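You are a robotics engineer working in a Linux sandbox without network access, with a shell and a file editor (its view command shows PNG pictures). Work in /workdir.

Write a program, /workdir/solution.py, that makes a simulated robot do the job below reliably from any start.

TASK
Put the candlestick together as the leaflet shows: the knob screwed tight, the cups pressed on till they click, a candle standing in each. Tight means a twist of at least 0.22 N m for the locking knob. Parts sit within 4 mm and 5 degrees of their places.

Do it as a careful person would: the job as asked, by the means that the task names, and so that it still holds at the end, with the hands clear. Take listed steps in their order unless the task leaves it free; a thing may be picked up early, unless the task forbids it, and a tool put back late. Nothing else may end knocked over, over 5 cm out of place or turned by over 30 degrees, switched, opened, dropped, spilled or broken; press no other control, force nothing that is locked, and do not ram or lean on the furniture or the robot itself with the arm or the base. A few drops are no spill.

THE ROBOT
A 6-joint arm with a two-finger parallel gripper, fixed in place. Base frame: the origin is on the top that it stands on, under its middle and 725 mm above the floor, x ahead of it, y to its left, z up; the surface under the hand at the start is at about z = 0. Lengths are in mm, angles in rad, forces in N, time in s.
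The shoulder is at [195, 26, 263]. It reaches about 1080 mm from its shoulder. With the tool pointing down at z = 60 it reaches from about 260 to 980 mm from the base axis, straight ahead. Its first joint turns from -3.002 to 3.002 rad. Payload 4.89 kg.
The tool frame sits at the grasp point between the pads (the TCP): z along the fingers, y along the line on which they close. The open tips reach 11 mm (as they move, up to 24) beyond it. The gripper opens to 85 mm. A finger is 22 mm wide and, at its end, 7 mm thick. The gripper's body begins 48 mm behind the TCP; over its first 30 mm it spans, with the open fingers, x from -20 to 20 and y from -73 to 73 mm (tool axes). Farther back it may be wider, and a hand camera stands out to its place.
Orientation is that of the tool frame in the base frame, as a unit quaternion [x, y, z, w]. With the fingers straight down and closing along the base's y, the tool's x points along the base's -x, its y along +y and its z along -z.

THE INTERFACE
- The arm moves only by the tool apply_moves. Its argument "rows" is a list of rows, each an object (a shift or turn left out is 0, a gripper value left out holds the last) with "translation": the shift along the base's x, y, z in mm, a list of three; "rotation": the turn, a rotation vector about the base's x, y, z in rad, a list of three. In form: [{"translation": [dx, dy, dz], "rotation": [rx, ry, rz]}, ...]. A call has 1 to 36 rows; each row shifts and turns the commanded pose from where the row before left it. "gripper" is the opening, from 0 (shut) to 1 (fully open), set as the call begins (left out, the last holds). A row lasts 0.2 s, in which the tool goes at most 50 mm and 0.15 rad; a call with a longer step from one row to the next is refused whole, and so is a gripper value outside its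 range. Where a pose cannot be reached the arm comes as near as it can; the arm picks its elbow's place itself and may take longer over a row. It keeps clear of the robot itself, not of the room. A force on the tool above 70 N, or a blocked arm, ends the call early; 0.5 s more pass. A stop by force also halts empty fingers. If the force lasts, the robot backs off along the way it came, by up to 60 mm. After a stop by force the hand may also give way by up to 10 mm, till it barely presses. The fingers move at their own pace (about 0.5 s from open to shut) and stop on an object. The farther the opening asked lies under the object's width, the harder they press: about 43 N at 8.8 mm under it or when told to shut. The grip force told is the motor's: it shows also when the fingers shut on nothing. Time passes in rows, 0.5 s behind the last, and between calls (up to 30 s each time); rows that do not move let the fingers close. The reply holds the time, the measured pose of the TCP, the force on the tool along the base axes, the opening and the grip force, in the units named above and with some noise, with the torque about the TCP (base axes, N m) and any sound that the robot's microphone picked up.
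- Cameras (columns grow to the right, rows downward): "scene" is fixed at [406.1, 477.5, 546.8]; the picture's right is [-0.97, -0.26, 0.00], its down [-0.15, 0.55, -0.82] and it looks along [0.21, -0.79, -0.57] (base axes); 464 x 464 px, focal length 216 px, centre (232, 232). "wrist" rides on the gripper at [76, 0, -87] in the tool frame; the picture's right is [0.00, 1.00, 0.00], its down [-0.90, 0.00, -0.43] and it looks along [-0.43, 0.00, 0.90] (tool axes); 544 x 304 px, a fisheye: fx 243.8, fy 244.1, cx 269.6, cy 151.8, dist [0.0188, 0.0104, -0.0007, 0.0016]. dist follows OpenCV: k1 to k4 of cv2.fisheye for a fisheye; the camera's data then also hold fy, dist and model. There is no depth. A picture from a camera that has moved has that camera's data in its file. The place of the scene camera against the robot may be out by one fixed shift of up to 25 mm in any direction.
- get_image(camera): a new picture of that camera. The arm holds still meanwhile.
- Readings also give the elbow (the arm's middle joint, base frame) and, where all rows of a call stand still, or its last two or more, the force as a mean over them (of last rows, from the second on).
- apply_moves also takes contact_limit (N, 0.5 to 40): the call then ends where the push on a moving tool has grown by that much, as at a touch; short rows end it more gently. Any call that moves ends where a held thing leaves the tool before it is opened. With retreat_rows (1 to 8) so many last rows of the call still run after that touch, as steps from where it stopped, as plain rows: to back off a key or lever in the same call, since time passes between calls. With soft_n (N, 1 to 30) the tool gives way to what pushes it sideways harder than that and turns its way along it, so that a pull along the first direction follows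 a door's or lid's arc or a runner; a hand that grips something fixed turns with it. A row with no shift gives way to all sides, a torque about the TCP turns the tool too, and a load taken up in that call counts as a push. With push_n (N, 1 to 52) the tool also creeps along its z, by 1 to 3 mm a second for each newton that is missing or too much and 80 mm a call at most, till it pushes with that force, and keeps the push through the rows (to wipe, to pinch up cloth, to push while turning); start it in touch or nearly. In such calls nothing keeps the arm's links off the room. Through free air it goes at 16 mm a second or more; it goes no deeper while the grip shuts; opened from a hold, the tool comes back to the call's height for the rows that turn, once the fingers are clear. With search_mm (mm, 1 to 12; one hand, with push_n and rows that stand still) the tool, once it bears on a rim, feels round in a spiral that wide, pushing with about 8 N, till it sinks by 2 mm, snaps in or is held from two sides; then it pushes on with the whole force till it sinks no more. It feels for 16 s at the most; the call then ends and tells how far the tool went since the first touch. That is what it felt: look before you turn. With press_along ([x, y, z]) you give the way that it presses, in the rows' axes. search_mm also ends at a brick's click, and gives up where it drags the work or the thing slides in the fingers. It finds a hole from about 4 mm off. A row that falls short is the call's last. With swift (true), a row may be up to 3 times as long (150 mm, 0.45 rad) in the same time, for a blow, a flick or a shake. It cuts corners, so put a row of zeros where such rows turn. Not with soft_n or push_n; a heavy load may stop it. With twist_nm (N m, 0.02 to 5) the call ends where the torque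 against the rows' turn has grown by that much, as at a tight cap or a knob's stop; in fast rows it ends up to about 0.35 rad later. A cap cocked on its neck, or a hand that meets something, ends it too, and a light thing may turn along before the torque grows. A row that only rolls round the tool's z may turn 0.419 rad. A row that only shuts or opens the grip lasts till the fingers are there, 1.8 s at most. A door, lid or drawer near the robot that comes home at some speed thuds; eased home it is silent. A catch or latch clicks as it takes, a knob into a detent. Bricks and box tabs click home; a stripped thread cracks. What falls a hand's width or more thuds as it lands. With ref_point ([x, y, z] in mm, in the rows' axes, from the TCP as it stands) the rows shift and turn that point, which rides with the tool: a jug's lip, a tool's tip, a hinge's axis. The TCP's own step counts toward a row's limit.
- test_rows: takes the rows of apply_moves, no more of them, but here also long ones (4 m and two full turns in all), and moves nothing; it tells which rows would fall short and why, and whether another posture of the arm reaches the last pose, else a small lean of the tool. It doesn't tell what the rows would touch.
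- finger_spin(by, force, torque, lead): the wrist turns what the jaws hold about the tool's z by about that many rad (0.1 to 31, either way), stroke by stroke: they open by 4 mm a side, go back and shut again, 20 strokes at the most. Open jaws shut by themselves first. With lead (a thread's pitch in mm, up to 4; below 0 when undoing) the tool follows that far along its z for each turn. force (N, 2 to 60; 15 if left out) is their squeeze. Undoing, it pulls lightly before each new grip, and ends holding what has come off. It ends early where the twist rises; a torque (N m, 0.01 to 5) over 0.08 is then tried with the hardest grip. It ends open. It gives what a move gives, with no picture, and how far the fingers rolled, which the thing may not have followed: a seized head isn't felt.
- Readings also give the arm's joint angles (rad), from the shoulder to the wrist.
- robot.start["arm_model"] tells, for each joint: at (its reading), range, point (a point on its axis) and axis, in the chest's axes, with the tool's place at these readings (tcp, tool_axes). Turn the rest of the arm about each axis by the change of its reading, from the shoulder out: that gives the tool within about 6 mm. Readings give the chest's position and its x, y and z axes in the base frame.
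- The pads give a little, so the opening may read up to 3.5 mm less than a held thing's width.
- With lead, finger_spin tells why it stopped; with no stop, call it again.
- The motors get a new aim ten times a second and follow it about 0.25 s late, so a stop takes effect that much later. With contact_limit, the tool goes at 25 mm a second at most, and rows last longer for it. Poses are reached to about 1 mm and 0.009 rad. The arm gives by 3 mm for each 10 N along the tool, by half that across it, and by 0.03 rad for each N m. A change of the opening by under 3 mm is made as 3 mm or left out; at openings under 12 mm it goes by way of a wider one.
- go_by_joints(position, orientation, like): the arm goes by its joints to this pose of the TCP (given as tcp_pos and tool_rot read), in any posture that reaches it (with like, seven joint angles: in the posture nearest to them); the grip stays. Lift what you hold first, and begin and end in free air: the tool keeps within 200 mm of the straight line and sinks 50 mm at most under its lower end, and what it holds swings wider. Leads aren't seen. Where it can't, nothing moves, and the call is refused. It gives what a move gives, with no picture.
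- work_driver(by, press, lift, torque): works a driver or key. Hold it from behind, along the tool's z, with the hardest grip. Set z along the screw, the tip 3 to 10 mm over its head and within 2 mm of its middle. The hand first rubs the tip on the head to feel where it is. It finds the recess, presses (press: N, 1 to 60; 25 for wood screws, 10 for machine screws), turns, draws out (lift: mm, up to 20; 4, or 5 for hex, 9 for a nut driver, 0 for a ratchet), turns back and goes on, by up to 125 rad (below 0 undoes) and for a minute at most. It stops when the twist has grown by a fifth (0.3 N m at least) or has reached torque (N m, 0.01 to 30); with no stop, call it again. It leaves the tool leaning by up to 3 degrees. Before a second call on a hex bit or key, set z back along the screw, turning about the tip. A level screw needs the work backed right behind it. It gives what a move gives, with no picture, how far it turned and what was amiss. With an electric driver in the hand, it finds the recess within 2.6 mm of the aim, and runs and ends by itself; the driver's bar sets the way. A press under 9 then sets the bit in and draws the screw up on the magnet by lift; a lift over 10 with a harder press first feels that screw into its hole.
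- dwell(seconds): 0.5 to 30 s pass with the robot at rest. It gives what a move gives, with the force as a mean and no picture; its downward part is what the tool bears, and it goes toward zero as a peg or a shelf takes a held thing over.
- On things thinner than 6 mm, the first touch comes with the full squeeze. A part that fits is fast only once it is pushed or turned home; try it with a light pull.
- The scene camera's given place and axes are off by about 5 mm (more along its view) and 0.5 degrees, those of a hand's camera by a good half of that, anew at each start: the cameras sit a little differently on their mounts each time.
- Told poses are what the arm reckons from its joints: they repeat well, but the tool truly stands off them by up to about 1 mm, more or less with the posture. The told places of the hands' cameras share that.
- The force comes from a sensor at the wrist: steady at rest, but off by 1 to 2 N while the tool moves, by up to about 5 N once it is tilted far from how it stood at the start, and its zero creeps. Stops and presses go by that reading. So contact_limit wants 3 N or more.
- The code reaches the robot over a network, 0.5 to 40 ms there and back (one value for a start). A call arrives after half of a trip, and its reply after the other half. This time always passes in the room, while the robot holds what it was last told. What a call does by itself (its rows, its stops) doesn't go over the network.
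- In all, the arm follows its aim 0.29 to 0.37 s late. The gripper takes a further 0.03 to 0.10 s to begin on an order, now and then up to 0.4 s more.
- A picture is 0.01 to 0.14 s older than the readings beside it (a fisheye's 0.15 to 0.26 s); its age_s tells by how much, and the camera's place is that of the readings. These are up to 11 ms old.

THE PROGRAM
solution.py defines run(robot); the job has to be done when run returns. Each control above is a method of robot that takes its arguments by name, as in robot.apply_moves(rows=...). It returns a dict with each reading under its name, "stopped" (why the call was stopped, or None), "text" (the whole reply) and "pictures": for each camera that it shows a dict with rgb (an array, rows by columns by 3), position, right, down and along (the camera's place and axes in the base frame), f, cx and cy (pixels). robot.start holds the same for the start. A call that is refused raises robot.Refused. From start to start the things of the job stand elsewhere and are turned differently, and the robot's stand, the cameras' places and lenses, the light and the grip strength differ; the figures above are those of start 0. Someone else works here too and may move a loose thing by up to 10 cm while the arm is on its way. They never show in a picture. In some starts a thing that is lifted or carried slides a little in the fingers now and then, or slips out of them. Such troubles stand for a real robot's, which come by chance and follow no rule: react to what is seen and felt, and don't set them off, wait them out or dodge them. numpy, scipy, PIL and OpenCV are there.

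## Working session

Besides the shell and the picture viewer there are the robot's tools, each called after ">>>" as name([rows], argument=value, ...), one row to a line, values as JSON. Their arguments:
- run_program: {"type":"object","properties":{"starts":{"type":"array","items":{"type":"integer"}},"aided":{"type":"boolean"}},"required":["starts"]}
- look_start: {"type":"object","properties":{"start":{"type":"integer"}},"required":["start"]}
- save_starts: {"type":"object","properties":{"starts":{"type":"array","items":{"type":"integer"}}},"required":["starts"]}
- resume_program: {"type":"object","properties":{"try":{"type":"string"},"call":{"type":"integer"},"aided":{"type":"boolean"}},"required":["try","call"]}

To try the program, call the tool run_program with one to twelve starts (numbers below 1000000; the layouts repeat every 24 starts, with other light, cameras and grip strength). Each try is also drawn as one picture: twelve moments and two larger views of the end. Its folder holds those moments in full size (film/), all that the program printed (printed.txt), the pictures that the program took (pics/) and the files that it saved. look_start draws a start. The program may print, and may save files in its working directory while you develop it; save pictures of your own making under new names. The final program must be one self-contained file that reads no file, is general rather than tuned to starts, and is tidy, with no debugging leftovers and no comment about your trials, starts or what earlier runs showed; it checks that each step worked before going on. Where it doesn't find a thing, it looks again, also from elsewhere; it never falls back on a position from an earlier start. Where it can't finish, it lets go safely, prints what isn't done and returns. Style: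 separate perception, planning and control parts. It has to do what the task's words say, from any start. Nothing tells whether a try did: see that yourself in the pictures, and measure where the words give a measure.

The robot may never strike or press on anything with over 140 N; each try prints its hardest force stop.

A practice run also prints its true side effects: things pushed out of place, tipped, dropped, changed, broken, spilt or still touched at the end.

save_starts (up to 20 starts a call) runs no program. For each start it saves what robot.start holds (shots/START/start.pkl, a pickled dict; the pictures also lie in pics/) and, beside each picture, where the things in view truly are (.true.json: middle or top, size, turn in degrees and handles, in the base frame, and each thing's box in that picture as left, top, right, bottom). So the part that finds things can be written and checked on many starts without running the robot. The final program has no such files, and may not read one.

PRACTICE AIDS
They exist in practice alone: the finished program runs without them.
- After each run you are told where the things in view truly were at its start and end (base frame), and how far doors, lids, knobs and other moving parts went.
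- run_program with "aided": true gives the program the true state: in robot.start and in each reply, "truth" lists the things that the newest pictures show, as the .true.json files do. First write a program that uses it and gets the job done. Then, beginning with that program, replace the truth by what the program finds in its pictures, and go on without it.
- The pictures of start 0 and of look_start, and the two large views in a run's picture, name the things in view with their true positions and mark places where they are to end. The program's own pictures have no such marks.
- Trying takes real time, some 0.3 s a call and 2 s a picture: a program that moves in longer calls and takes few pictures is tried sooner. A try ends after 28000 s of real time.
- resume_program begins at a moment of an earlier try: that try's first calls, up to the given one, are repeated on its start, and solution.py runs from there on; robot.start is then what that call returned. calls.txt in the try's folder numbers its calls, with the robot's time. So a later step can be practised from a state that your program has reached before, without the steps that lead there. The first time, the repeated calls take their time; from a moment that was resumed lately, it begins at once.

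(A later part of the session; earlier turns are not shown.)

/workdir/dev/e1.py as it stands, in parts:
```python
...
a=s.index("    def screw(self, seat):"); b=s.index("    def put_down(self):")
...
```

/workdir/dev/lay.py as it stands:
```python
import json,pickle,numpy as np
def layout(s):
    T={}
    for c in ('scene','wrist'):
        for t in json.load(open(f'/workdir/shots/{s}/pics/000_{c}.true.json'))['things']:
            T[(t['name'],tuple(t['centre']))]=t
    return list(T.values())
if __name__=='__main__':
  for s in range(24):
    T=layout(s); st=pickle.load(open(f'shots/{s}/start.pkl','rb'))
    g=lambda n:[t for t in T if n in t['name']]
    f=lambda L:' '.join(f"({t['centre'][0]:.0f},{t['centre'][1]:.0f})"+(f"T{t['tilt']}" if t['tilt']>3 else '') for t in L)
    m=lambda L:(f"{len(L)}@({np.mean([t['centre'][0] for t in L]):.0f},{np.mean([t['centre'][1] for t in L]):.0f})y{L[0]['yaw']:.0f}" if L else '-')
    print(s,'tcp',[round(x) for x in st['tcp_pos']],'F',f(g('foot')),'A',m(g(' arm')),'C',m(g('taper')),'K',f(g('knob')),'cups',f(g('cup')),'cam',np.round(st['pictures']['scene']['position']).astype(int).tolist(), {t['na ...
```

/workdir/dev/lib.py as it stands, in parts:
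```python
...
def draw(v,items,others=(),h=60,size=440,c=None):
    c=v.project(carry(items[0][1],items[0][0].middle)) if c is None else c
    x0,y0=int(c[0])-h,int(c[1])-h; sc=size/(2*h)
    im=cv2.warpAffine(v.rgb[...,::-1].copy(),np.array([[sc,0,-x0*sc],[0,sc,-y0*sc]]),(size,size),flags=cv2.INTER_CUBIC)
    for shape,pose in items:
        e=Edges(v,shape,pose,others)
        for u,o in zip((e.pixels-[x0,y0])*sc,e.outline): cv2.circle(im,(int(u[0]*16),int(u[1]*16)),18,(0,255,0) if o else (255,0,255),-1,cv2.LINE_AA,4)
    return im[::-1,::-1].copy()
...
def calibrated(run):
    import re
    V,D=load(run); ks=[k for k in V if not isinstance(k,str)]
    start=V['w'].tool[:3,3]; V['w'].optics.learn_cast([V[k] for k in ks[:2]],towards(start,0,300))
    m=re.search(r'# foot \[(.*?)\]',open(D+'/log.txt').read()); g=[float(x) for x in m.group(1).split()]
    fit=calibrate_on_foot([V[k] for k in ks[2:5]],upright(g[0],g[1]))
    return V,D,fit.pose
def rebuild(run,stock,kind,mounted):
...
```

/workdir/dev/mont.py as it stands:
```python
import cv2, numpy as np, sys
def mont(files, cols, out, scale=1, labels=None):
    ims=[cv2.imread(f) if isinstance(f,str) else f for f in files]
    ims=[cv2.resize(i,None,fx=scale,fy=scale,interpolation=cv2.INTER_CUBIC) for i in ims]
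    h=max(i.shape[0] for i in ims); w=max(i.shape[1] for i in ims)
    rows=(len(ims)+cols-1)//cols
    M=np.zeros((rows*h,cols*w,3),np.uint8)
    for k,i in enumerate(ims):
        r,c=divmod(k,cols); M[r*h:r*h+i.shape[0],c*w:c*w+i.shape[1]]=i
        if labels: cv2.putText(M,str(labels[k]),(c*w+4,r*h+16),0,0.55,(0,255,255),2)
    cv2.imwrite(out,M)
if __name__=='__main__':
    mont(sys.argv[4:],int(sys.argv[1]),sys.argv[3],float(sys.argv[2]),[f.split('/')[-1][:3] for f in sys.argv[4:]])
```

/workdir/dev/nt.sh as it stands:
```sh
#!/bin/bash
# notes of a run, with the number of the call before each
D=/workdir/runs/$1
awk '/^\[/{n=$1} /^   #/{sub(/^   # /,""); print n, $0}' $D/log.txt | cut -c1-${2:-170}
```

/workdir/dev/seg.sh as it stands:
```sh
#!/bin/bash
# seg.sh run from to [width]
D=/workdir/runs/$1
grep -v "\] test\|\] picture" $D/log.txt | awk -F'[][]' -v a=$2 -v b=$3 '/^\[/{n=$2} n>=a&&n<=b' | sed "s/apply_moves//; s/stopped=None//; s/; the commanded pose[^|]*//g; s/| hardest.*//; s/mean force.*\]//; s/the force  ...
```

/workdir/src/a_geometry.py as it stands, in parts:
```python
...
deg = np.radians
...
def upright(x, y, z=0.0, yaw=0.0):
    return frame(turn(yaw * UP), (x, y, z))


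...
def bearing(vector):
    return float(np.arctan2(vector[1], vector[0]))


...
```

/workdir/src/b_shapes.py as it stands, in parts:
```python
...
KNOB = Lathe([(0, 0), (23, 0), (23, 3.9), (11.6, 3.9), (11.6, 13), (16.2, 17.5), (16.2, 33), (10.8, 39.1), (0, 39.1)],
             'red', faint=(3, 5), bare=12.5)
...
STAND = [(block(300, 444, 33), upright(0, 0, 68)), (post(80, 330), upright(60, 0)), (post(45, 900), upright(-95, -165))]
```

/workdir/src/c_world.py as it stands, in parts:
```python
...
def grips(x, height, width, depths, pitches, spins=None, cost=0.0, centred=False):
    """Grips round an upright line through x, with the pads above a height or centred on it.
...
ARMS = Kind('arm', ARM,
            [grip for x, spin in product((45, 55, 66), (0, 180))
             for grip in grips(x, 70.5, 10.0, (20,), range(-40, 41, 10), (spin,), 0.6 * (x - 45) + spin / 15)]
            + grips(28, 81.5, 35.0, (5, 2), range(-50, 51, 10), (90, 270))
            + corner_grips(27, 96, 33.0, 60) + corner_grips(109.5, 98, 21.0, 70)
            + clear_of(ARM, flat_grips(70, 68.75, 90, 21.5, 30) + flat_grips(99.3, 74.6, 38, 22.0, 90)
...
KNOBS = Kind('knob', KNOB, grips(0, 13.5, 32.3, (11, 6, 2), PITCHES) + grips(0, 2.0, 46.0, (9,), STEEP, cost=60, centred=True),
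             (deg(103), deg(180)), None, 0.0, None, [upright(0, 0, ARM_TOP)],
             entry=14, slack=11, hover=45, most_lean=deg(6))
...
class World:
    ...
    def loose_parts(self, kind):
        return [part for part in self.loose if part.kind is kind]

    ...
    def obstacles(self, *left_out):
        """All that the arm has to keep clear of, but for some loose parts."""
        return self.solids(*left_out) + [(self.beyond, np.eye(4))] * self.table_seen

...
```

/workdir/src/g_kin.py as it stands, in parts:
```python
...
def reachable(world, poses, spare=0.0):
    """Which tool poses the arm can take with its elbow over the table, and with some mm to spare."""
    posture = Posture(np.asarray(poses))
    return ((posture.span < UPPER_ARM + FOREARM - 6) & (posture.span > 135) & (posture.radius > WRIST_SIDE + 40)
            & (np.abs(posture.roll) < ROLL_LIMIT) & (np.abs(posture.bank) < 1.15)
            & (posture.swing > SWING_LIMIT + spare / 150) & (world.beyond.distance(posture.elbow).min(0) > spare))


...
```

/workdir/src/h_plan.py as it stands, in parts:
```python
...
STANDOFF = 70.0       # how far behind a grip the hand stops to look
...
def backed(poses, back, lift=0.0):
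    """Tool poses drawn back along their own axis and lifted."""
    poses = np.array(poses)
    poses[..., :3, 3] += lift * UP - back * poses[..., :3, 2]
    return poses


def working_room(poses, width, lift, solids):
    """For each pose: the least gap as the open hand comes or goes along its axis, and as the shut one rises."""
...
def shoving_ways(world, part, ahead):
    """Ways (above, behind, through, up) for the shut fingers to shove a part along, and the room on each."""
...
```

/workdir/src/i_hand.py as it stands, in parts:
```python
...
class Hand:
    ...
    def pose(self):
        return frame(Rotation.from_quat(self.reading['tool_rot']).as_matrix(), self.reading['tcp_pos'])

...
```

>>> run_program(starts=[340,400,401,402,403,404,405,406])

```text
start 340: the program ran to its end; ended at 818 s after 445 calls; force stops 0; side effects: none; picture: runs/037_start340/film.png
truly, at the start (base frame, mm): candlestick foot middle [290.0, -300.0, 57.0], turned -165.0 degrees; candlestick arm middle [374.0, -16.0, 40.0], turned -18.0 degrees; taper candle middle [353.0, -458.0, 54.0], turned -90.0 degrees; candlestick arm middle [361.0, -55.0, 40.0], turned -18.0 degrees; taper candle middle [353.0, -508.0, 54.0], turned -90.0 degrees; candlestick arm middle [348.0, -95.0, 40.0], turned -18.0 degrees; taper candle middle [353.0, -558.0, 54.0], turned -90.0 degrees; candlestick arm middle [335.0, -135.0, 40.0], turned -18.0 degrees; taper candle middle [353.0, -608.0, 54.0], turned -90.0 degrees; candle cup middle [305.0, -480.0, 20.0], turned -90.0 degrees; candle cup middle [426.0, -664.0, 18.0], turned 67.0 degrees; candle cup middle [87.0, -360.0, 18.0], turned -96.0 degrees; candle cup middle [197.0, -726.0, 18.0], turned 78.0 degrees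; locking knob middle [129.0, -449.0, 20.0], turned 153.0 degrees; leaflet middle [567.0, -375.0, 133.0], turned -90.0 degrees; arm holder middle [354.0, -75.0, 11.0], turned -108.0 degrees
truly, at the end (base frame, mm): candlestick foot middle [290.0, -301.0, 57.0], turned -165.0 degrees; candlestick arm middle [273.0, -239.0, 86.0], turned 107.0 degrees; taper candle middle [396.0, -271.0, 165.0], turned -73.0 degrees; candlestick arm middle [228.0, -317.0, 86.0], turned -165.0 degrees; taper candle middle [317.0, -406.0, 165.0], turned -90.0 degrees; candlestick arm middle [353.0, -283.0, 86.0], turned 16.0 degrees; taper candle middle [185.0, -329.0, 166.0], turned -104.0 degrees; candlestick arm middle [306.0, -363.0, 86.0], turned -76.0 degrees; taper candle middle [260.0, -195.0, 166.0], turned -29.0 degrees; candle cup middle [396.0, -271.0, 120.0], turned 33.0 degrees; candle cup middle [317.0, -406.0, 120.0], turned 36.0 degrees; candle cup middle [185.0, -329.0, 120.0], turned 34.0 degrees; candle cup middle [260.0, -196.0, 121.0], turned 46.0 degrees; locking knob middle [290.0, -301.0, 122.0], turned -173.0 degrees; leaflet middle [567.0, -375.0, 133.0], turned -90.0 degrees; arm holder middle [354.0, -75.0, 11.0], turned -108.0 degrees
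Setback: the grip on the cup is 15 mm wide.
The candlestick is put together.

start 400: the program ran to its end; ended at 622 s after 388 calls; force stops 0; side effects: none; picture: runs/037_start400/film.png
truly, at the start (base frame, mm): candlestick foot middle [312.0, -255.0, 57.0], turned -90.0 degrees; candlestick arm middle [413.0, 6.0, 40.0], turned 3.0 degrees; taper candle middle [407.0, -472.0, 54.0], turned -106.0 degrees; candlestick arm middle [415.0, -36.0, 40.0], turned 3.0 degrees; taper candle middle [394.0, -520.0, 54.0], turned -106.0 degrees; candlestick arm middle [417.0, -78.0, 40.0], turned 3.0 degrees; taper candle middle [380.0, -568.0, 54.0], turned -106.0 degrees; candlestick arm middle [419.0, -120.0, 40.0], turned 3.0 degrees; taper candle middle [367.0, -616.0, 54.0], turned -106.0 degrees; candle cup middle [226.0, -722.0, 18.0], turned 171.0 degrees; candle cup middle [214.0, -419.0, 18.0], turned -96.0 degrees; candle cup middle [446.0, -400.0, 18.0], turned 3.0 degrees; candle cup middle [149.0, -557.0, 18.0], turned -159.0 degrees; locking knob middle [154.0, -250.0, 20.0], turned -155.0 degrees; leaflet middle [616.0, -288.0, 133.0], turned -93.0 degrees; arm holder middle [416.0, -57.0, 11.0], turned -87.0 degrees
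truly, at the end (base frame, mm): candlestick foot middle [312.0, -255.0, 57.0], turned -90.0 degrees; candlestick arm middle [312.0, -190.0, 85.0], turned 90.0 degrees; taper candle middle [407.0, -472.0, 54.0], turned -106.0 degrees; candlestick arm middle [247.0, -256.0, 85.0], turned 180.0 degrees; taper candle middle [394.0, -520.0, 54.0], turned -106.0 degrees; candlestick arm middle [312.0, -320.0, 85.0], turned -90.0 degrees; taper candle middle [380.0, -568.0, 54.0], turned -106.0 degrees; candlestick arm middle [377.0, -256.0, 85.0], turned 0.0 degrees; taper candle middle [367.0, -616.0, 54.0], turned -106.0 degrees; candle cup middle [226.0, -722.0, 18.0], turned 171.0 degrees; candle cup middle [214.0, -419.0, 18.0], turned -96.0 degrees; candle cup middle [446.0, -400.0, 18.0], turned 3.0 degrees; candle cup middle [149.0, -557.0, 18.0], turned -159.0 degrees; locking knob middle [139.0, -195.0, 20.0], turned -162.0 degrees; arm holder middle [416.0, -56.0, 11.0], turned -87.0 degrees; leaflet middle [616.0, -288.0, 133.0], turned -93.0 degrees
Setback: the grip on the knob is 20 mm wide.
Setback: the knob is not where it was.
Setback: there is no way to grip the knob.
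Setback: there is no way to grip the knob.
Setback: there is no way to grip the knob.
Setback: there is no way to grip the knob.
Setback: there is no way to grip the knob.
Setback: there is no way to grip the knob.
Setback: there is no way to grip the knob.
Setback: there is no way to grip the knob.
Setback: there is no way to grip the knob.
Setback: there is no way to grip the knob.
Setback: there is no way to grip the knob.
Stopped: too much went wrong with the knobs.
Traceback (most recent call last):
  File "solution.py", line 2360, in run
    step()
    ~~~~^^
  File "solution.py", line 1994, in run
    self.mount_all(kind)
    ~~~~~~~~~~~~~~^^^^^^
  File "solution.py", line 2029, in mount_all
    raise Failure(f'too much went wrong with the {kind.name}s')
<run_path>.Failure: too much went wrong with the knobs
Not mounted: 1 knob(s), 4 cup(s), 4 candle(s).

start 401: the program ran to its end; ended at 585 s after 326 calls; force stops 0; side effects: none; picture: runs/037_start401/film.png
truly, at the start (base frame, mm): candlestick foot middle [220.0, -399.0, 57.0], turned -87.0 degrees; candlestick arm middle [337.0, -131.0, 40.0], turned -35.0 degrees; taper candle middle [328.0, -611.0, 54.0], turned -100.0 degrees; candlestick arm middle [313.0, -165.0, 40.0], turned -35.0 degrees; taper candle middle [319.0, -660.0, 54.0], turned -100.0 degrees; candlestick arm middle [289.0, -200.0, 40.0], turned -35.0 degrees; taper candle middle [310.0, -709.0, 54.0], turned -100.0 degrees; candlestick arm middle [265.0, -234.0, 40.0], turned -35.0 degrees; taper candle middle [301.0, -758.0, 54.0], turned -100.0 degrees; candle cup middle [416.0, -588.0, 18.0], turned 109.0 degrees; candle cup middle [242.0, -517.0, 18.0], turned 28.0 degrees; candle cup middle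 [76.0, -531.0, 18.0], turned -32.0 degrees; candle cup middle [112.0, -741.0, 18.0], turned -21.0 degrees; locking knob middle [40.0, -459.0, 20.0], turned -91.0 degrees; cup holder middle [215.0, -660.0, 12.0], turned -90.0 degrees; arm holder middle [300.0, -182.0, 11.0], turned -125.0 degrees
truly, at the end (base frame, mm): candlestick foot middle [221.0, -399.0, 57.0], turned -87.0 degrees; candlestick arm middle [218.0, -335.0, 85.0], turned 93.0 degrees; taper candle middle [330.0, -393.0, 166.0], turned -98.0 degrees; candlestick arm middle [156.0, -403.0, 86.0], turned -176.0 degrees; taper candle middle [228.0, -508.0, 166.0], turned -112.0 degrees; candlestick arm middle [225.0, -464.0, 86.0], turned -86.0 degrees; taper candle middle [111.0, -406.0, 165.0], turned -127.0 degrees; candlestick arm middle [285.0, -396.0, 86.0], turned 3.0 degrees; taper candle middle [216.0, -290.0, 165.0], turned -98.0 degrees; candle cup middle [330.0, -393.0, 120.0], turned 127.0 degrees; candle cup middle [216.0, -290.0, 120.0], turned 16.0 degrees; candle cup middle [227.0, -508.0, 120.0], turned 46.0 degrees; candle cup middle [112.0, -406.0, 120.0], turned 177.0 degrees; locking knob middle [221.0, -399.0, 122.0], turned -93.0 degrees; cup holder middle [215.0, -660.0, 12.0], turned -90.0 degrees; arm holder middle [300.0, -182.0, 11.0], turned -125.0 degrees
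The candlestick is put together.

start 402: the program ran to its end; ended at 566 s after 307 calls; force stops 0; side effects: none; picture: runs/037_start402/film.png
truly, at the start (base frame, mm): candlestick foot middle [521.0, -259.0, 57.0], turned 75.0 degrees; candlestick arm middle [807.0, -386.0, 40.0], turned -70.0 degrees; taper candle middle [315.0, -395.0, 54.0], turned 180.0 degrees; candlestick arm middle [768.0, -401.0, 40.0], turned -70.0 degrees; taper candle middle [265.0, -395.0, 54.0], turned 180.0 degrees; candlestick arm middle [728.0, -416.0, 40.0], turned -70.0 degrees; taper candle middle [215.0, -395.0, 54.0], turned 180.0 degrees; candlestick arm middle [689.0, -430.0, 40.0], turned -70.0 degrees; taper candle middle [165.0, -395.0, 54.0], turned 180.0 degrees; candle cup middle [244.0, -473.0, 18.0], turned -86.0 degrees; candle cup middle [255.0, -323.0, 18.0], turned -32.0 degrees; candle cup middle [384.0, -225.0, 18.0], turned -151.0 degrees; candle cup middle [380.0, -454.0, 18.0], turned 177.0 degrees; locking knob middle [519.0, -402.0, 20.0], turned 80.0 degrees; candle holder middle [240.0, -395.0, 14.0], turned 180.0 degrees; cup holder middle [240.0, -265.0, 12.0], turned 180.0 degrees
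truly, at the end (base frame, mm): candlestick foot middle [602.0, -243.0, 57.0], turned 74.0 degrees; candlestick arm middle [541.0, -224.0, 85.0], turned 164.0 degrees; taper candle middle [573.0, -348.0, 166.0], turned -151.0 degrees; candlestick arm middle [621.0, -181.0, 86.0], turned 73.0 degrees; taper candle middle [707.0, -274.0, 166.0], turned -126.0 degrees; candlestick arm middle [664.0, -261.0, 86.0], turned -16.0 degrees; taper candle middle [635.0, -139.0, 165.0], turned -107.0 degrees; candlestick arm middle [585.0, -305.0, 86.0], turned -106.0 degrees; taper candle middle [498.0, -212.0, 165.0], turned -121.0 degrees; candle cup middle [635.0, -139.0, 120.0], turned -28.0 degrees; candle cup middle [572.0, -348.0, 120.0], turned 28.0 degrees; candle cup middle [498.0, -212.0, 120.0], turned -107.0 degrees; candle cup middle [707.0, -274.0, 120.0], turned 146.0 degrees; locking knob middle [602.0, -243.0, 122.0], turned -120.0 degrees; arm holder middle [748.0, -408.0, 11.0], turned -159.0 degrees; leaflet middle [566.0, -610.0, 133.0], turned 179.0 degrees
The candlestick is put together.

start 403: the program ran to its end; ended at 618 s after 340 calls; force stops 0; side effects: none; picture: runs/037_start403/film.png
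truly, at the start (base frame, mm): candlestick foot middle [532.0, -257.0, 57.0], turned 82.0 degrees; candlestick arm middle [863.0, -141.0, 40.0], turned -52.0 degrees; taper candle middle [353.0, -345.0, 54.0], turned -161.0 degrees; candlestick arm middle [830.0, -167.0, 40.0], turned -52.0 degrees; taper candle middle [306.0, -361.0, 54.0], turned -161.0 degrees; candlestick arm middle [797.0, -193.0, 40.0], turned -52.0 degrees; taper candle middle [258.0, -377.0, 54.0], turned -161.0 degrees; candlestick arm middle [764.0, -219.0, 40.0], turned -52.0 degrees; taper candle middle [211.0, -394.0, 54.0], turned -161.0 degrees; candle cup middle [512.0, -136.0, 18.0], turned -74.0 degrees; candle cup middle [176.0, -206.0, 18.0], turned -11.0 degrees; candle cup middle [112.0, -281.0, 18.0], turned 82.0 degrees; candle cup middle [457.0, -397.0, 18.0], turned -103.0 degrees; locking knob middle [504.0, -68.0, 20.0], turned -166.0 degrees; arm holder middle [813.0, -179.0, 11.0], turned -142.0 degrees; cup holder middle [300.0, -228.0, 12.0], turned -168.0 degrees
truly, at the end (base frame, mm): candlestick foot middle [532.0, -257.0, 57.0], turned 82.0 degrees; candlestick arm middle [542.0, -193.0, 85.0], turned 81.0 degrees; taper candle middle [548.0, -149.0, 165.0], turned -124.0 degrees; candlestick arm middle [468.0, -248.0, 86.0], turned 172.0 degrees; taper candle middle [424.0, -242.0, 166.0], turned -138.0 degrees; candlestick arm middle [595.0, -267.0, 86.0], turned -9.0 degrees; taper candle middle [639.0, -273.0, 165.0], turned -123.0 degrees; candlestick arm middle [522.0, -321.0, 86.0], turned -98.0 degrees; taper candle middle [515.0, -365.0, 166.0], turned -124.0 degrees; candle cup middle [423.0, -242.0, 120.0], turned -40.0 degrees; candle cup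 middle [548.0, -149.0, 120.0], turned 41.0 degrees; candle cup middle [516.0, -365.0, 120.0], turned 90.0 degrees; candle cup middle [639.0, -273.0, 120.0], turned -52.0 degrees; locking knob middle [532.0, -257.0, 122.0], turned 152.0 degrees; leaflet middle [537.0, -561.0, 133.0], turned 180.0 degrees; cup holder middle [300.0, -228.0, 12.0], turned -168.0 degrees
Setback: the grip on the cup is 14 mm wide.
Setback: the cup is not where it was.
The candlestick is put together.

start 404: the program ran to its end; ended at 589 s after 310 calls; force stops 0; side effects: none; picture: runs/037_start404/film.png
truly, at the start (base frame, mm): candlestick foot middle [605.0, -97.0, 57.0], turned 108.0 degrees; candlestick arm middle [873.0, -203.0, 40.0], turned -102.0 degrees; taper candle middle [386.0, -375.0, 54.0], turned 163.0 degrees; candlestick arm middle [832.0, -195.0, 40.0], turned -102.0 degrees; taper candle middle [338.0, -361.0, 54.0], turned 163.0 degrees; candlestick arm middle [791.0, -186.0, 40.0], turned -102.0 degrees; taper candle middle [290.0, -346.0, 54.0], turned 163.0 degrees; candlestick arm middle [750.0, -178.0, 40.0], turned -102.0 degrees; taper candle middle [243.0, -332.0, 54.0], turned 163.0 degrees; candle cup middle [146.0, -361.0, 18.0], turned -136.0 degrees; candle cup middle [525.0, -303.0, 18.0], turned -78.0 degrees; candle cup middle [145.0, -277.0, 18.0], turned 70.0 degrees; candle cup middle [462.0, -297.0, 18.0], turned -120.0 degrees; locking knob middle [539.0, -233.0, 20.0], turned -105.0 degrees; candle holder middle [314.0, -353.0, 14.0], turned 163.0 degrees; cup holder middle [290.0, -215.0, 12.0], turned 180.0 degrees
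truly, at the end (base frame, mm): candlestick foot middle [605.0, -97.0, 57.0], turned 108.0 degrees; candlestick arm middle [585.0, -35.0, 86.0], turned 108.0 degrees; taper candle middle [639.0, -201.0, 165.0], turned -164.0 degrees; candlestick arm middle [667.0, -77.0, 86.0], turned 18.0 degrees; taper candle middle [502.0, -132.0, 165.0], turned -164.0 degrees; candlestick arm middle [544.0, -117.0, 85.0], turned -161.0 degrees; taper candle middle [571.0, 6.0, 166.0], turned -133.0 degrees; candlestick arm middle [625.0, -158.0, 85.0], turned -72.0 degrees; taper candle middle [709.0, -63.0, 166.0], turned -134.0 degrees; candle cup middle [502.0, -131.0, 120.0], turned -162.0 degrees; candle cup middle [709.0, -63.0, 120.0], turned -92.0 degrees; candle cup middle [639.0, -201.0, 120.0], turned 178.0 degrees; candle cup middle [571.0, 7.0, 120.0], turned -117.0 degrees; locking knob middle [605.0, -97.0, 122.0], turned -106.0 degrees; arm holder middle [812.0, -190.0, 11.0], turned 168.0 degrees; cup holder middle [290.0, -215.0, 12.0], turned 180.0 degrees
Setback: the cup sticks.
The candlestick is put together.

start 405: the program ran to its end; ended at 579 s after 312 calls; force stops 0; side effects: none; picture: runs/037_start405/film.png
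truly, at the start (base frame, mm): candlestick foot middle [347.0, -345.0, 57.0], turned -176.0 degrees; candlestick arm middle [341.0, -12.0, 40.0], turned 17.0 degrees; taper candle middle [342.0, -548.0, 54.0], turned -82.0 degrees; candlestick arm middle [353.0, -52.0, 40.0], turned 17.0 degrees; taper candle middle [350.0, -597.0, 54.0], turned -82.0 degrees; candlestick arm middle [365.0, -92.0, 40.0], turned 17.0 degrees; taper candle middle [357.0, -647.0, 54.0], turned -82.0 degrees; candlestick arm middle [377.0, -133.0, 40.0], turned 17.0 degrees; taper candle middle [364.0, -696.0, 54.0], turned -82.0 degrees; candle cup middle [461.0, -740.0, 18.0], turned 85.0 degrees; candle cup middle [125.0, -299.0, 18.0], turned 176.0 degrees; candle cup middle [491.0, -656.0, 18.0], turned 138.0 degrees; candle cup middle [177.0, -480.0, 32.0], turned -73.0 degrees; locking knob middle [207.0, -196.0, 20.0], turned 111.0 degrees; cup holder middle [174.0, -589.0, 12.0], turned -97.0 degrees; candle holder middle [353.0, -622.0, 14.0], turned -82.0 degrees
truly, at the end (base frame, mm): candlestick foot middle [347.0, -345.0, 57.0], turned -176.0 degrees; candlestick arm middle [343.0, -281.0, 86.0], turned 94.0 degrees; taper candle middle [356.0, -455.0, 165.0], turned -78.0 degrees; candlestick arm middle [283.0, -351.0, 85.0], turned -174.0 degrees; taper candle middle [456.0, -338.0, 166.0], turned -62.0 degrees; candlestick arm middle [352.0, -410.0, 85.0], turned -85.0 degrees; taper candle middle [239.0, -356.0, 165.0], turned -92.0 degrees; candlestick arm middle [412.0, -341.0, 86.0], turned 4.0 degrees; taper candle middle [340.0, -237.0, 166.0], turned -62.0 degrees; candle cup middle [238.0, -355.0, 120.0], turned 0.0 degrees; candle cup middle [340.0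, -236.0, 120.0], turned -164.0 degrees; candle cup middle [356.0, -454.0, 120.0], turned 98.0 degrees; candle cup middle [456.0, -338.0, 120.0], turned -53.0 degrees; locking knob middle [347.0, -345.0, 122.0], turned 112.0 degrees; leaflet middle [578.0, -394.0, 133.0], turned -94.0 degrees; cup holder middle [174.0, -589.0, 12.0], turned -97.0 degrees
The candlestick is put together.

start 406: the program ran to its end; ended at 537 s after 285 calls; force stops 0; side effects: none; picture: runs/037_start406/film.png
truly, at the start (base frame, mm): candlestick foot middle [617.0, -121.0, 57.0], turned -19.0 degrees; candlestick arm middle [873.0, -371.0, 40.0], turned -93.0 degrees; taper candle middle [358.0, -404.0, 54.0], turned 164.0 degrees; candlestick arm middle [831.0, -369.0, 40.0], turned -93.0 degrees; taper candle middle [310.0, -391.0, 54.0], turned 164.0 degrees; candlestick arm middle [789.0, -366.0, 40.0], turned -93.0 degrees; taper candle middle [262.0, -377.0, 54.0], turned 164.0 degrees; candlestick arm middle [747.0, -364.0, 40.0], turned -93.0 degrees; taper candle middle [214.0, -364.0, 54.0], turned 164.0 degrees; candle cup middle [439.0, -357.0, 18.0], turned -141.0 degrees; candle cup middle [119.0, -261.0, 18.0], turned 88.0 degrees; candle cup middle [299.0, -119.0, 18.0], turned 155.0 degrees; candle cup middle [372.0, -157.0, 18.0], turned 15.0 degrees; locking knob middle [577.0, -363.0, 20.0], turned -3.0 degrees; cup holder middle [290.0, -215.0, 12.0], turned 180.0 degrees; candle holder middle [286.0, -384.0, 14.0], turned 164.0 degrees
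truly, at the end (base frame, mm): candlestick foot middle [616.0, -121.0, 57.0], turned -20.0 degrees; candlestick arm middle [555.0, -99.0, 86.0], turned 161.0 degrees; taper candle middle [514.0, -85.0, 166.0], turned -154.0 degrees; candlestick arm middle [638.0, -60.0, 85.0], turned 70.0 degrees; taper candle middle [581.0, -224.0, 166.0], turned -155.0 degrees; candlestick arm middle [677.0, -142.0, 85.0], turned -19.0 degrees; taper candle middle [720.0, -157.0, 165.0], turned -140.0 degrees; candlestick arm middle [595.0, -182.0, 86.0], turned -109.0 degrees; taper candle middle [654.0, -18.0, 165.0], turned -138.0 degrees; candle cup middle [513.0, -85.0, 120.0], turned -130.0 degrees; candle cup middle [581.0, -224.0, 120.0], turned 98.0 degrees; candle cup middle [720.0, -157.0, 120.0], turned 166.0 degrees; candle cup middle [654.0, -18.0, 120.0], turned 56.0 degrees; locking knob middle [616.0, -121.0, 122.0], turned 39.0 degrees
Setback: a move fell short (None).
The candlestick is put together.
```

```bash
cd /workdir && dev/nt.sh 037_start400 170 | sed -n '18,75p'; echo; grep -n -B12 -A12 "sticks" runs/037_start404/log.txt | cut -c1-250; echo; grep -n -B7 -A5 "fell short" runs/037_start406/log.txt | cut -c1-290; grep -c "lift stopped" runs/037_*/log.txt
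```

```text
[50] held arm 0.91 [-0.7 -0.0 -0.1] [-0.0 -0.2 -0.0]
[50] carrier 3 0.90 [0.1 0.7 0.0] [-0.0 0.0 -0.2]
[52] insert arm 0.23 [-0.0 -0.1] [-0.4 -1.2 0.8]
[55] confirm arm 3 0.82 [-2.7 -0.9 1.3] 1.87
[58] pick arm (45 20 0 0 10.00) 19 0.80 [1.5 -0.9 -0.1] [413.9 -34.3 40.1]
[59] at grip [0.5 -0.2 -0.4]
[65] held arm 0.90 [-0.1 0.3 -0.3] [0.0 0.1 -0.3]
[65] carrier 2 0.96 [0.3 -0.0 -0.0] [0.0 0.0 -0.1]
[67] insert arm 0.46 [0.5 -0.9] [0.5 0.2 1.1]
[70] confirm arm 2 0.73 [-4.3 0.5 2.3] 2.55
[73] pick arm (45 20 0 0 10.00) 24 0.80 [1.8 -0.9 -0.3] [411.8 7.7 40.2]
[74] at grip [-0.2 0.0 -0.0]
[80] held arm 0.91 [-0.0 0.2 -0.0] [-0.0 0.2 -0.3]
[80] carrier 1 0.87 [0.1 -0.2 0.0] [0.0 0.0 0.1]
[82] insert arm -0.03 [-0.2 -0.1] [0.5 -1.2 0.9]
[85] confirm arm 1 0.84 [-4.0 0.6 2.3] 2.61
[88] pick knob (0 11 -30 None 32.30) 89 0.91 [0.2 0.4 -0.3] [153.2 -250.2 19.6]
[89] at grip [-0.2 -0.4 0.8]
[90] SETBACK the grip on the knob is 20 mm wide
[101] examined knob 0.00 [154.5 -251.3 21.4] 12.10
[101] SETBACK the knob is not where it was
[115] spot candle ((0.57 (407.00 -470.00 54.00) True) (0.53 (394.00 -518.00 54.00) True) (0.52 (380.00 -567.00 54.00) True) (0.45 (367.00 -613.00 54.00) True) (0.26 (246.
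[115] spot knob ((0.52 (137.00 -193.00 20.00) True))
[115] spot cup ((0.70 (149.00 -556.00 18.00) True) (0.63 (445.00 -398.00 18.00) True) (0.54 (226.00 -722.00 18.00) True) (0.48 (213.00 -419.00 17.00) True))
[124] examined knob 0.83 [138.6 -194.5 19.5] 0.11
[124] hemmed in 0 0
[124] SETBACK there is no way to grip the knob
[141] spot candle ((0.59 (366.00 -615.00 54.00) True) (0.54 (379.00 -566.00 54.00) True) (0.53 (405.00 -470.00 54.00) True) (0.47 (393.00 -518.00 54.00) True) (0.33 (436.
[141] spot knob ((0.53 (137.00 -195.00 19.00) True))
[141] spot cup ((0.64 (444.00 -400.00 18.00) True) (0.55 (149.00 -557.00 17.00) True) (0.54 (226.00 -722.00 17.00) True) (0.51 (213.00 -418.00 17.00) True))
[150] examined knob 0.86 [138.5 -194.7 19.3] 0.41
[150] hemmed in 0 0
[150] SETBACK there is no way to grip the knob
[167] spot candle ((0.60 (366.00 -615.00 54.00) True) (0.59 (380.00 -566.00 54.00) True) (0.56 (405.00 -470.00 54.00) True) (0.55 (393.00 -518.00 54.00) True) (0.32 (437.
[167] spot knob ((0.53 (138.00 -195.00 19.00) True))
[167] spot cup ((0.64 (444.00 -399.00 18.00) True) (0.55 (214.00 -418.00 17.00) True) (0.53 (149.00 -557.00 17.00) True) (0.52 (226.00 -721.00 17.00) True))
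[176] examined knob 0.82 [138.6 -194.7 19.0] 0.63
[176] hemmed in 0 0
[176] SETBACK there is no way to grip the knob
[193] spot candle ((0.58 (379.00 -566.00 54.00) True) (0.55 (366.00 -615.00 54.00) True) (0.51 (406.00 -470.00 54.00) True) (0.51 (392.00 -518.00 54.00) True) (0.26 (440.
[193] spot knob ((0.57 (137.00 -195.00 19.00) True))
[193] spot cup ((0.64 (445.00 -400.00 18.00) True) (0.60 (148.00 -557.00 17.00) True) (0.53 (226.00 -722.00 18.00) True) (0.51 (214.00 -419.00 17.00) True))
[202] examined knob 0.83 [138.4 -194.6 18.5] 1.05
[202] hemmed in 0 0
[202] SETBACK there is no way to grip the knob
[219] spot candle ((0.61 (366.00 -615.00 54.00) True) (0.59 (380.00 -566.00 54.00) True) (0.52 (406.00 -470.00 54.00) True) (0.50 (393.00 -518.00 54.00) True) (0.32 (437.
[219] spot knob ((0.52 (138.00 -195.00 19.00) True))
[219] spot cup ((0.66 (445.00 -399.00 18.00) True) (0.57 (148.00 -557.00 17.00) True) (0.56 (226.00 -720.00 17.00) True) (0.52 (213.00 -418.00 17.00) True))
[228] examined knob 0.79 [138.5 -194.7 18.9] 0.74
[228] hemmed in 0 0
[228] SETBACK there is no way to grip the knob
[245] spot candle ((0.60 (366.00 -615.00 54.00) True) (0.53 (393.00 -518.00 54.00) True) (0.51 (379.00 -566.00 54.00) True) (0.50 (406.00 -470.00 54.00) True) (0.31 (439.
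[245] spot knob ((0.52 (138.00 -195.00 19.00) True))
[245] spot cup ((0.63 (444.00 -400.00 18.00) True) (0.61 (148.00 -557.00 17.00) True) (0.52 (213.00 -419.00 17.00) True) (0.51 (226.00 -721.00 17.00) False))
[254] examined knob 0.81 [138.2 -194.6 18.9] 0.59
[254] hemmed in 0 0
[254] SETBACK there is no way to grip the knob
[271] spot candle ((0.59 (366.00 -614.00 54.00) True) (0.55 (379.00 -566.00 54.00) True) (0.52 (393.00 -518.00 54.00) True) (0.52 (405.00 -470.00 54.00) True) (0.30 (439.

244-[186] picture wrist
245-   # pick cup (0 10 0 None 26.90) 7 0.81 [-0.4 0.1 0.2] [145.8 -276.5 17.4]
246-[187] t=381.6 apply_moves 14 {'contact_limit': 7} p=[145.7, -276.9, 40.6] R=[0.866, 0.499, 0.001, 0.0] q=[-1.752, 0.274] F=[0.6, 0.0, 0.9] M=[0.02, 0.07, 0.0] w=44.5 g=0.0 stopped=None 
247-   # at grip [0.3 -0.5 0.2]
248-[188] t=383.1 apply_moves 3 {'gripper': 0.1752941176470588} p=[145.7, -276.9, 40.6] R=[0.866, 0.499, 0.001, 0.0] q=[-1.752, 0.272] F=[0.4, -0.8, 1.3] M=[-0.01, 0.06, 0.01] w=26.9 g=37.8 stopped=None mean force: [0.32, -0.04, 1.23]
249-[189] t=383.8 apply_moves 3 {'contact_limit': 4} p=[145.7, -276.8, 40.7] R=[0.866, 0.499, 0.001, 0.0] q=[-1.752, 0.272] F=[0.0, 0.0, 0.1] M=[0.02, 0.0, -0.01] w=26.9 g=37.7 stopped=stopped in row 1: the force on the tool changed by as much as was
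250-   # lift stopped 7.90 [-0.5 0.4 -0.9]
251-[190] t=384.5 apply_moves 3 {'contact_limit': 5} p=[145.7, -276.9, 40.7] R=[0.866, 0.499, 0.001, 0.0] q=[-1.752, 0.272] F=[-0.4, 0.0, 1.1] M=[-0.01, -0.06, 0.0] w=26.9 g=37.3 stopped=stopped in row 1: the force on the tool changed by as much as w
252-   # lift stopped 7.90 [-0.9 0.4 0.1]
253-[191] t=385.2 apply_moves 3 {'contact_limit': 6} p=[145.7, -276.8, 40.7] R=[0.866, 0.499, 0.001, 0.0] q=[-1.752, 0.272] F=[0.7, -0.2, 0.1] M=[0.04, 0.09, 0.01] w=26.9 g=37.9 stopped=stopped in row 1: the force on the tool changed by as much as wa
254-   # lift stopped 7.90 [0.2 0.2 -0.9]
255-[192] t=386.5 apply_moves 2 {'gripper': 0.528235294117647} p=[145.7, -276.9, 40.6] R=[0.866, 0.499, 0.001, 0.0] q=[-1.752, 0.274] F=[0.7, -0.6, 0.5] M=[0.09, 0.09, 0.0] w=44.8 g=0.1 stopped=None mean force: [0.63, -0.61, 0.5]
256:   # SETBACK the cup sticks
257-[193] t=387.8 apply_moves 2 {'gripper': 0.6470588235294118} p=[145.7, -276.9, 40.6] R=[0.866, 0.499, 0.001, 0.0] q=[-1.752, 0.274] F=[0.7, -0.7, 0.4] M=[0.1, 0.08, 0.0] w=54.7 g=0.1 stopped=None mean force: [0.73, -0.57, 0.3]
258-[194] t=390.7 apply_moves 11 {'contact_limit': 15} p=[145.9, -276.6, 90.2] R=[0.866, 0.499, 0.001, 0.0] q=[-1.752, -0.019] F=[0.4, 0.1, 0.6] M=[-0.02, 0.04, -0.01] w=54.7 g=0.1 stopped=None 
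259-[195] test every row is in reach
260-[196] t=393.6 apply_moves 10 {'gripper': 0.16470588235294117} p=[161.2, -302.9, 310.4] R=[0.79, 0.595, 0.119, -0.089] q=[-1.716, -0.284] F=[0.2, -0.5, -0.8] M=[0.11, 0.02, 0.03] w=14.7 g=0.1 stopped=None mean force: [0.49, 0.3, -0.39]
261-[197] picture wrist
262-[198] test every row is in reach
263-[199] t=396.4 apply_moves 10 {'gripper': 0.16470588235294117} p=[147.9, -305.1, 310.7] R=[0.411, 0.899, 0.061, -0.137] q=[-1.566, -0.274] F=[1.6, -0.7, -0.6] M=[0.14, 0.23, 0.05] w=14.7 g=0.1 stopped=None mean force: [1.25, -0.77, -0.21]
264-[200] picture wrist
265-[201] test every row is in reach
266-[202] t=398.8 apply_moves 8 {'gripper': 0.16470588235294117} p=[373.7, -371.8, 310.8] R=[0.111, 0.983, 0.015, -0.149] q=[-1.038, 0.136] F=[1.2, -0.1, 0.1] M=[0.02, 0.15, 0.01] w=14.7 g=0.1 stopped=None mean force: [1.76, -0.63, 0.32]
267-[203] picture wrist
268-[204] test every row is in reach

192-[147] t=303.3 apply_moves 2 {} p=[616.5, -120.7, 145.6] R=[0.832, -0.554, -0.002, 0.002] q=[-0.45, 0.403] F=[-3.5, 0.3, 11.9] M=[0.0, 0.05, 0.33] w=31.9 g=31.7 stopped=None 
193-   # twist 0.33 [-3.7 0.2 13.0]
194-[148] t=304.3 apply_moves 2 {} p=[616.5, -120.7, 145.6] R=[0.823, -0.568, -0.002, 0.002] q=[-0.45, 0.403] F=[-3.1, 0.2, 11.9] M=[-0.01, 0.08, 0.35] w=31.9 g=32.0 stopped=None 
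195-   # twist 0.35 [-3.3 0.1 13.0]
196-   # knob 1.73 True
197-[149] t=306.0 apply_moves 2 {'gripper': 0.5870588235294117} p=[616.4, -120.7, 145.6] R=[0.823, -0.568, -0.002, 0.002] q=[-0.45, 0.403] F=[0.4, 0.0, 0.0] M=[-0.01, 0.05, 0.01] w=49.9 g=0.1 stopped=None mean force: [0.1, -0.28, 0.01]
198-[150] t=307.6 apply_moves 5 {} p=[616.2, -120.6, 210.6] R=[0.819, -0.574, -0.001, 0.002] q=[-0.45, 0.304] F=[0.2, -0.1, -0.2] M=[0.02, 0.02, 0.0] w=49.9 g=0.0 stopped=None mean force: [0.08, -0.17, -0.28]
199:   # SETBACK a move fell short (None)
200-[151] t=308.9 apply_moves 2 {'gripper': 0.6470588235294118} p=[616.2, -120.6, 210.5] R=[0.819, -0.574, -0.002, 0.002] q=[-0.45, 0.304] F=[0.0, -0.1, -0.7] M=[0.02, -0.01, 0.0] w=54.7 g=0.0 stopped=None mean force: [0.23, -0.25, -0.38]
201-[152] test every row is in reach
202-[153] t=313.2 apply_moves 9 {'gripper': 0.528235294117647} p=[371.4, -156.2, 110.3] R=[-0.706, 0.708, 0.001, 0.002] q=[-0.862, 0.044] F=[0.5, -0.2, 0.0] M=[0.03, 0.08, 0.03] w=44.9 g=0.0 stopped=None mean force: [0.72, -0.76, -0.59]
203-[154] picture wrist
204-   # pick cup (0 10 0 None 26.90) 0 0.66 [0.8 -0.3 0.4] [371.3 -156.9 17.1]
runs/037_start340/log.txt:0
runs/037_start400/log.txt:0
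runs/037_start401/log.txt:0
runs/037_start402/log.txt:0
runs/037_start403/log.txt:0
runs/037_start404/log.txt:3
runs/037_start405/log.txt:0
runs/037_start406/log.txt:0
```

View /workdir/runs/037_start400/film.png

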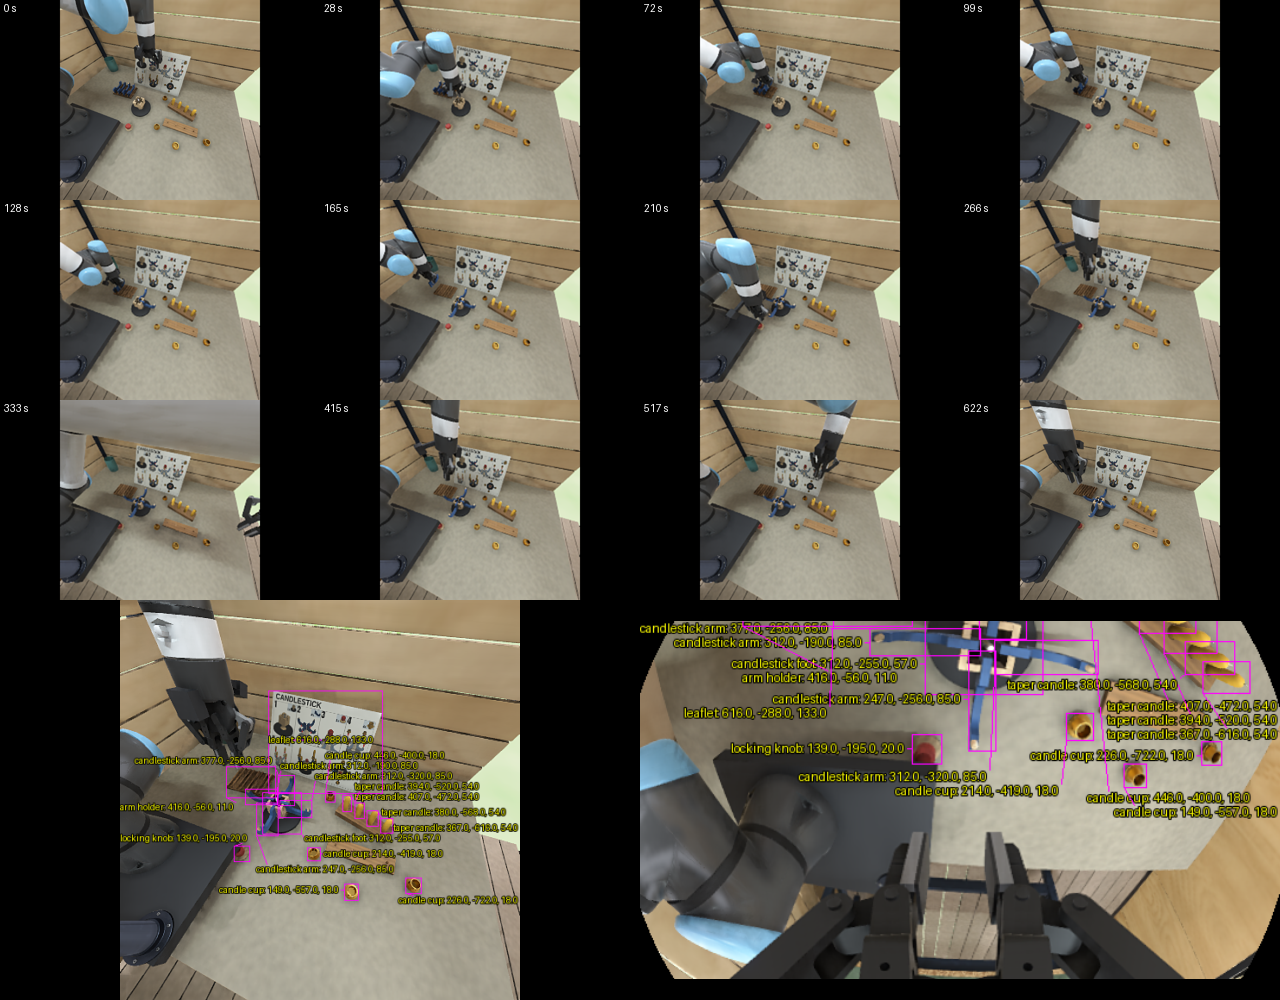

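```bash
cd /workdir && dev/seg.sh 037_start404 204 222 200; grep -n "^\[189\]" runs/037_start404/log.txt; dev/seg.sh 037_start400 86 92 200; ls runs/037_start400/film | head -30; sed -n 186,195p runs/037_start404/calls.txt | cut -c1-200
```

```text
[205] t=402.5  14 {gripper: 0.16} p=[602.1, -110.4, 310.3] q=[-0.312, 0.197] F=[1.3, 0.0, 1.8] M=[0.08, 0.14, -0.07] w=14.7 g=0.1  
   # spot candle ((0.66 (338.00 -361.00 54.00) True) (0.64 (291.00 -346.00 54.00) True) (0.63 (242.00 -331.00 54.00) True) (0.61 (386.00 -376.00 54.00) True) (0.48 (145.00 -276.00 54.00) False) (0.33 
   # spot cup ((0.77 (146.00 -276.00 18.00) True) (0.64 (146.00 -360.00 17.00) True))
[208] t=413.0  32 {gripper: 0.52} p=[145.7, -275.7, 110.7] q=[-1.744, -0.122] F=[-0.5, 0.3, 0.5] M=[-0.05, -0.07, 0.0] w=44.8 g=0.0  
   # pick cup (0 10 0 None 26.90) 8 0.85 [0.5 -0.7 -0.1] [145.7 -276.3 17.6]
[210] t=416.9  15 {contact_limit: 7} p=[146.1, -277.3, 40.8] q=[-1.752, 0.272] F=[0.9, -0.6, 0.9] M=[0.09, 0.12, 0.02] w=44.8 g=0.0  
   # at grip [-0.1 -0.4 0.5]
[211] t=418.4  3 {gripper: 0.17} p=[146.1, -277.2, 40.8] q=[-1.752, 0.272] F=[1.1, 0.0, 0.2] M=[0.02, 0.15, 0.0] w=26.9 g=37.7  
[212] t=419.6  3 {contact_limit: 4} p=[145.7, -277.5, 48.3] q=[-1.752, 0.223] F=[0.4, 0.0, 0.0] M=[0.01, 0.04, 0.0] w=26.9 g=37.3  
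[213] t=420.9  3 {} p=[146.2, -277.0, 88.6] q=[-1.752, -0.01] F=[0.8, -1.1, 0.1] M=[0.16, 0.11, 0.0] w=26.9 g=37.8  
[215] t=426.2  22 {} p=[639.4, -201.9, 194.9] q=[-0.559, 0.414] F=[0.1, 0.2, 0.8] M=[-0.03, 0.02, 0.02] w=26.9 g=37.9  
   # held cup 0.76 [-0.3 0.0 -0.7] [-0.0 -0.2 -0.0]
   # carrier 3 0.81 [0.3 0.0 -1.3] [-0.1 -0.9 -0.3]
[217] t=430.9  4 {} p=[638.8, -200.8, 162.8] q=[-0.553, 0.457] F=[-0.3, 0.2, -0.1] M=[-0.02, -0.04, 0.01] w=26.9 g=38.1  
[218] t=432.9  7 {contact_limit: 5} p=[639.1, -200.9, 143.5] q=[-0.553, 0.487] F=[0.6, 0.6, 2.2] M=[0.01, 0.08, 0.02] w=26.9 g=37.6 stopped=stopped in row 7: TOUCH
   # insert cup 0.68 [0.4 -0.4] [0.5 0.4 1.4]
[219] t=435.4  9 {contact_limit: 25} p=[640.3, -201.2, 139.8] q=[-0.555, 0.496] F=[-1.0, 2.2, 24.0] M=[0.08, 0.12, 0.02] w=26.9 g=38.0  heard: snap
[220] t=436.5  2 {} p=[639.9, -201.1, 140.2] q=[-0.555, 0.494] F=[1.5, -0.6, 8.7] M=[-0.12, -0.11, -0.04] w=26.9 g=38.1  
[221] t=437.6  2 {} p=[639.1, -201.2, 140.5] q=[-0.553, 0.494] F=[0.9, -0.2, 4.4] M=[-0.15, -0.13, -0.04] w=26.9 g=38.1  
[222] t=438.9  2 {gripper: 0.52} p=[638.8, -200.0, 138.6] q=[-0.553, 0.494] F=[0.2, -0.2, 0.5] M=[0.02, 0.03, 0.0] w=44.8 g=0.1  
249:[189] t=383.8 apply_moves 3 {'contact_limit': 4} p=[145.7, -276.8, 40.7] R=[0.866, 0.499, 0.001, 0.0] q=[-1.752, 0.272] F=[0.0, 0.0, 0.1] M=[0.02, 0.0, -0.01] w=26.9 g=37.7 stopped=stopped in row 1: the force on the tool changed by as much as was asked; the commanded pose now lies on the row's line, as far along as the tool got stopped in row 1: the force on the tool changed by as much as was asked; the commanded pose now lies on the row's line, as far along as the tool got
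[87] t=185.3  31 {gripper: 0.59} p=[142.8, -289.8, 99.1] q=[-1.775, 0.187] F=[0.5, 4.9, 0.8] M=[-0.59, 0.11, -0.12] w=50.2 g=0.0  
   # pick knob (0 11 -30 None 32.30) 89 0.91 [0.2 0.4 -0.3] [153.2 -250.2 19.6]
[89] t=189.0  15 {contact_limit: 7} p=[151.7, -255.8, 39.0] q=[-1.773, 0.314] F=[1.0, 4.2, 1.6] M=[-0.56, 0.2, -0.08] w=50.2 g=0.1  
   # at grip [-0.2 -0.4 0.8]
[90] t=190.5  3 {gripper: 0.23} p=[151.6, -255.8, 39.0] q=[-1.778, 0.316] F=[0.4, 4.5, 1.1] M=[-0.57, 0.11, -0.15] w=20.1 g=0.0  
   # SETBACK the grip on the knob is 20 mm wide
[91] t=191.8  2 {gripper: 0.37} p=[151.6, -255.8, 39.0] q=[-1.778, 0.316] F=[0.5, 4.5, 0.9] M=[-0.55, 0.13, -0.13] w=32.0 g=0.1  
[92] t=194.4  10 {contact_limit: 15} p=[144.2, -280.2, 81.2] q=[-1.784, 0.216] F=[0.7, 5.1, 0.2] M=[-0.55, 0.13, -0.13] w=32.0 g=0.0  
00_0s.png
01_28s.png
02_72s.png
03_99s.png
04_128s.png
05_165s.png
06_210s.png
07_266s.png
08_333s.png
09_415s.png
10_517s.png
11_622s.png
186 378.0 s get_image
187 381.6 s apply_moves
188 383.1 s apply_moves
189 383.8 s apply_moves
190 384.5 s apply_moves
191 385.2 s apply_moves
192 386.5 s apply_moves
193 387.8 s apply_moves
194 390.7 s apply_moves
195 390.9 s test_rows
```

```bash
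cd /workdir/dev && cat > t50.py <<'E'
from lib import *
V,w,S=rebuild('037_start400',[k for k in range(102,116) if os.path.exists(f'/workdir/runs/037_start400/v{k:03d}.pkl')],KNOBS,[(ARMS,i) for i in range(4)])
part=w.loose_parts(KNOBS)[0]; part.pose=upright(138.5,-194.6)
pickle.dump(None,open('/tmp/x','wb'))
print(part.middle)
here=V[max(k for k in V if not isinstance(k,str) and k<125)].tool
solids=w.obstacles(part)
names=['plate','base','mast']+[str(type(s).__name__) for s,_ in solids[3:]]
G=grips(0, 13.5, 32.3, (11, 6, 2,-2), range(-90,91,10))
P=part.pose@np.array([g.pose for g in G])
r=reachable(w,[P,backed(P,STANDOFF)]).all(0)
for g,p,ok in zip(G,P,r):
    if not ok: continue
    gaps=[working_room(p[None],32.3,0,[s])[0] for s in solids]
    if min(gaps)>-6: print(g.family[1:3],round(np.degrees(bearing(p[:3,2]))),round(min(gaps),1),names[int(np.argmin(gaps))], round(working_room(p[None],32.3,0,[])[0],1), round(working_room(p[None],32.3,8,solids)[0],1))
for ahead in map(level, deg(np.arange(0, 360, 20))):
    ways,room=shoving_ways(w,part,ahead)
    print(round(np.degrees(bearing(ahead))),len(ways),room.max(initial=-99).round(1))
E
python t50.py
```

```text
[ 138.5  -194.6    19.55]
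(11, -60) 75 -5.9 plate 8.0 -5.9
(11, -30) 165 -3.0 plate 13.5 -3.0
(11, 30) 165 -3.0 plate 13.5 -3.0
(6, -60) -150 -5.2 Union 8.0 -5.2
(6, -60) 75 -1.9 plate 8.0 -1.9
(6, -50) -165 -1.1 Union 13.5 -0.8
(6, -30) 165 -5.3 Union 13.5 -5.3
(6, 30) 165 -5.3 Union 13.5 -5.3
(6, 50) -165 -0.8 plate 8.0 -0.8
(2, -60) 75 -0.4 plate 8.0 -0.4
(2, -60) 90 -4.8 Union 8.0 -4.8
(2, -50) -165 -0.2 Union 13.5 -0.2
(2, 50) -165 -3.4 Union 8.0 -3.4
(-2, -60) 75 1.0 plate 8.0 -1.0
(-2, -60) 90 -4.5 Union 8.0 -4.5
(-2, -50) -165 -3.0 Union 13.5 -3.0
(-2, -40) -165 -4.4 plate 13.5 -4.4
(-2, 40) -165 -5.3 Union 13.5 -4.4
0 48 -0.4
20 54 -0.7
40 57 -0.1
60 58 -0.1
80 48 -1.0
100 43 -0.9
120 42 -1.2
140 36 -0.4
160 44 -0.5
180 48 -0.8
-160 54 -0.2
-140 60 -0.2
-120 52 -0.2
-100 48 0.0
-80 43 -0.5
-60 36 -4.7
-40 36 -0.4
-20 33 -1.2
```

```bash
cd /workdir/dev && cat > t51.py <<'E'
from lib import *
V,D,foot=calibrated('037_start400')
ks=[k for k in V if not isinstance(k,str) and 115<k<=150][:6]
ims=[draw(V[k],[(KNOB,upright(138.5,-194.6)),STAND[0]],h=130,size=520) for k in ks]
cv2.imwrite('/workdir/view/a.png',np.vstack([np.hstack(ims[i:i+3]) for i in (0,3)]))
E
sed -i 's/^ims=/STAND[0][0].colour="black"\nims=/' t51.py; python t51.py
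```

```text
(no output)
```

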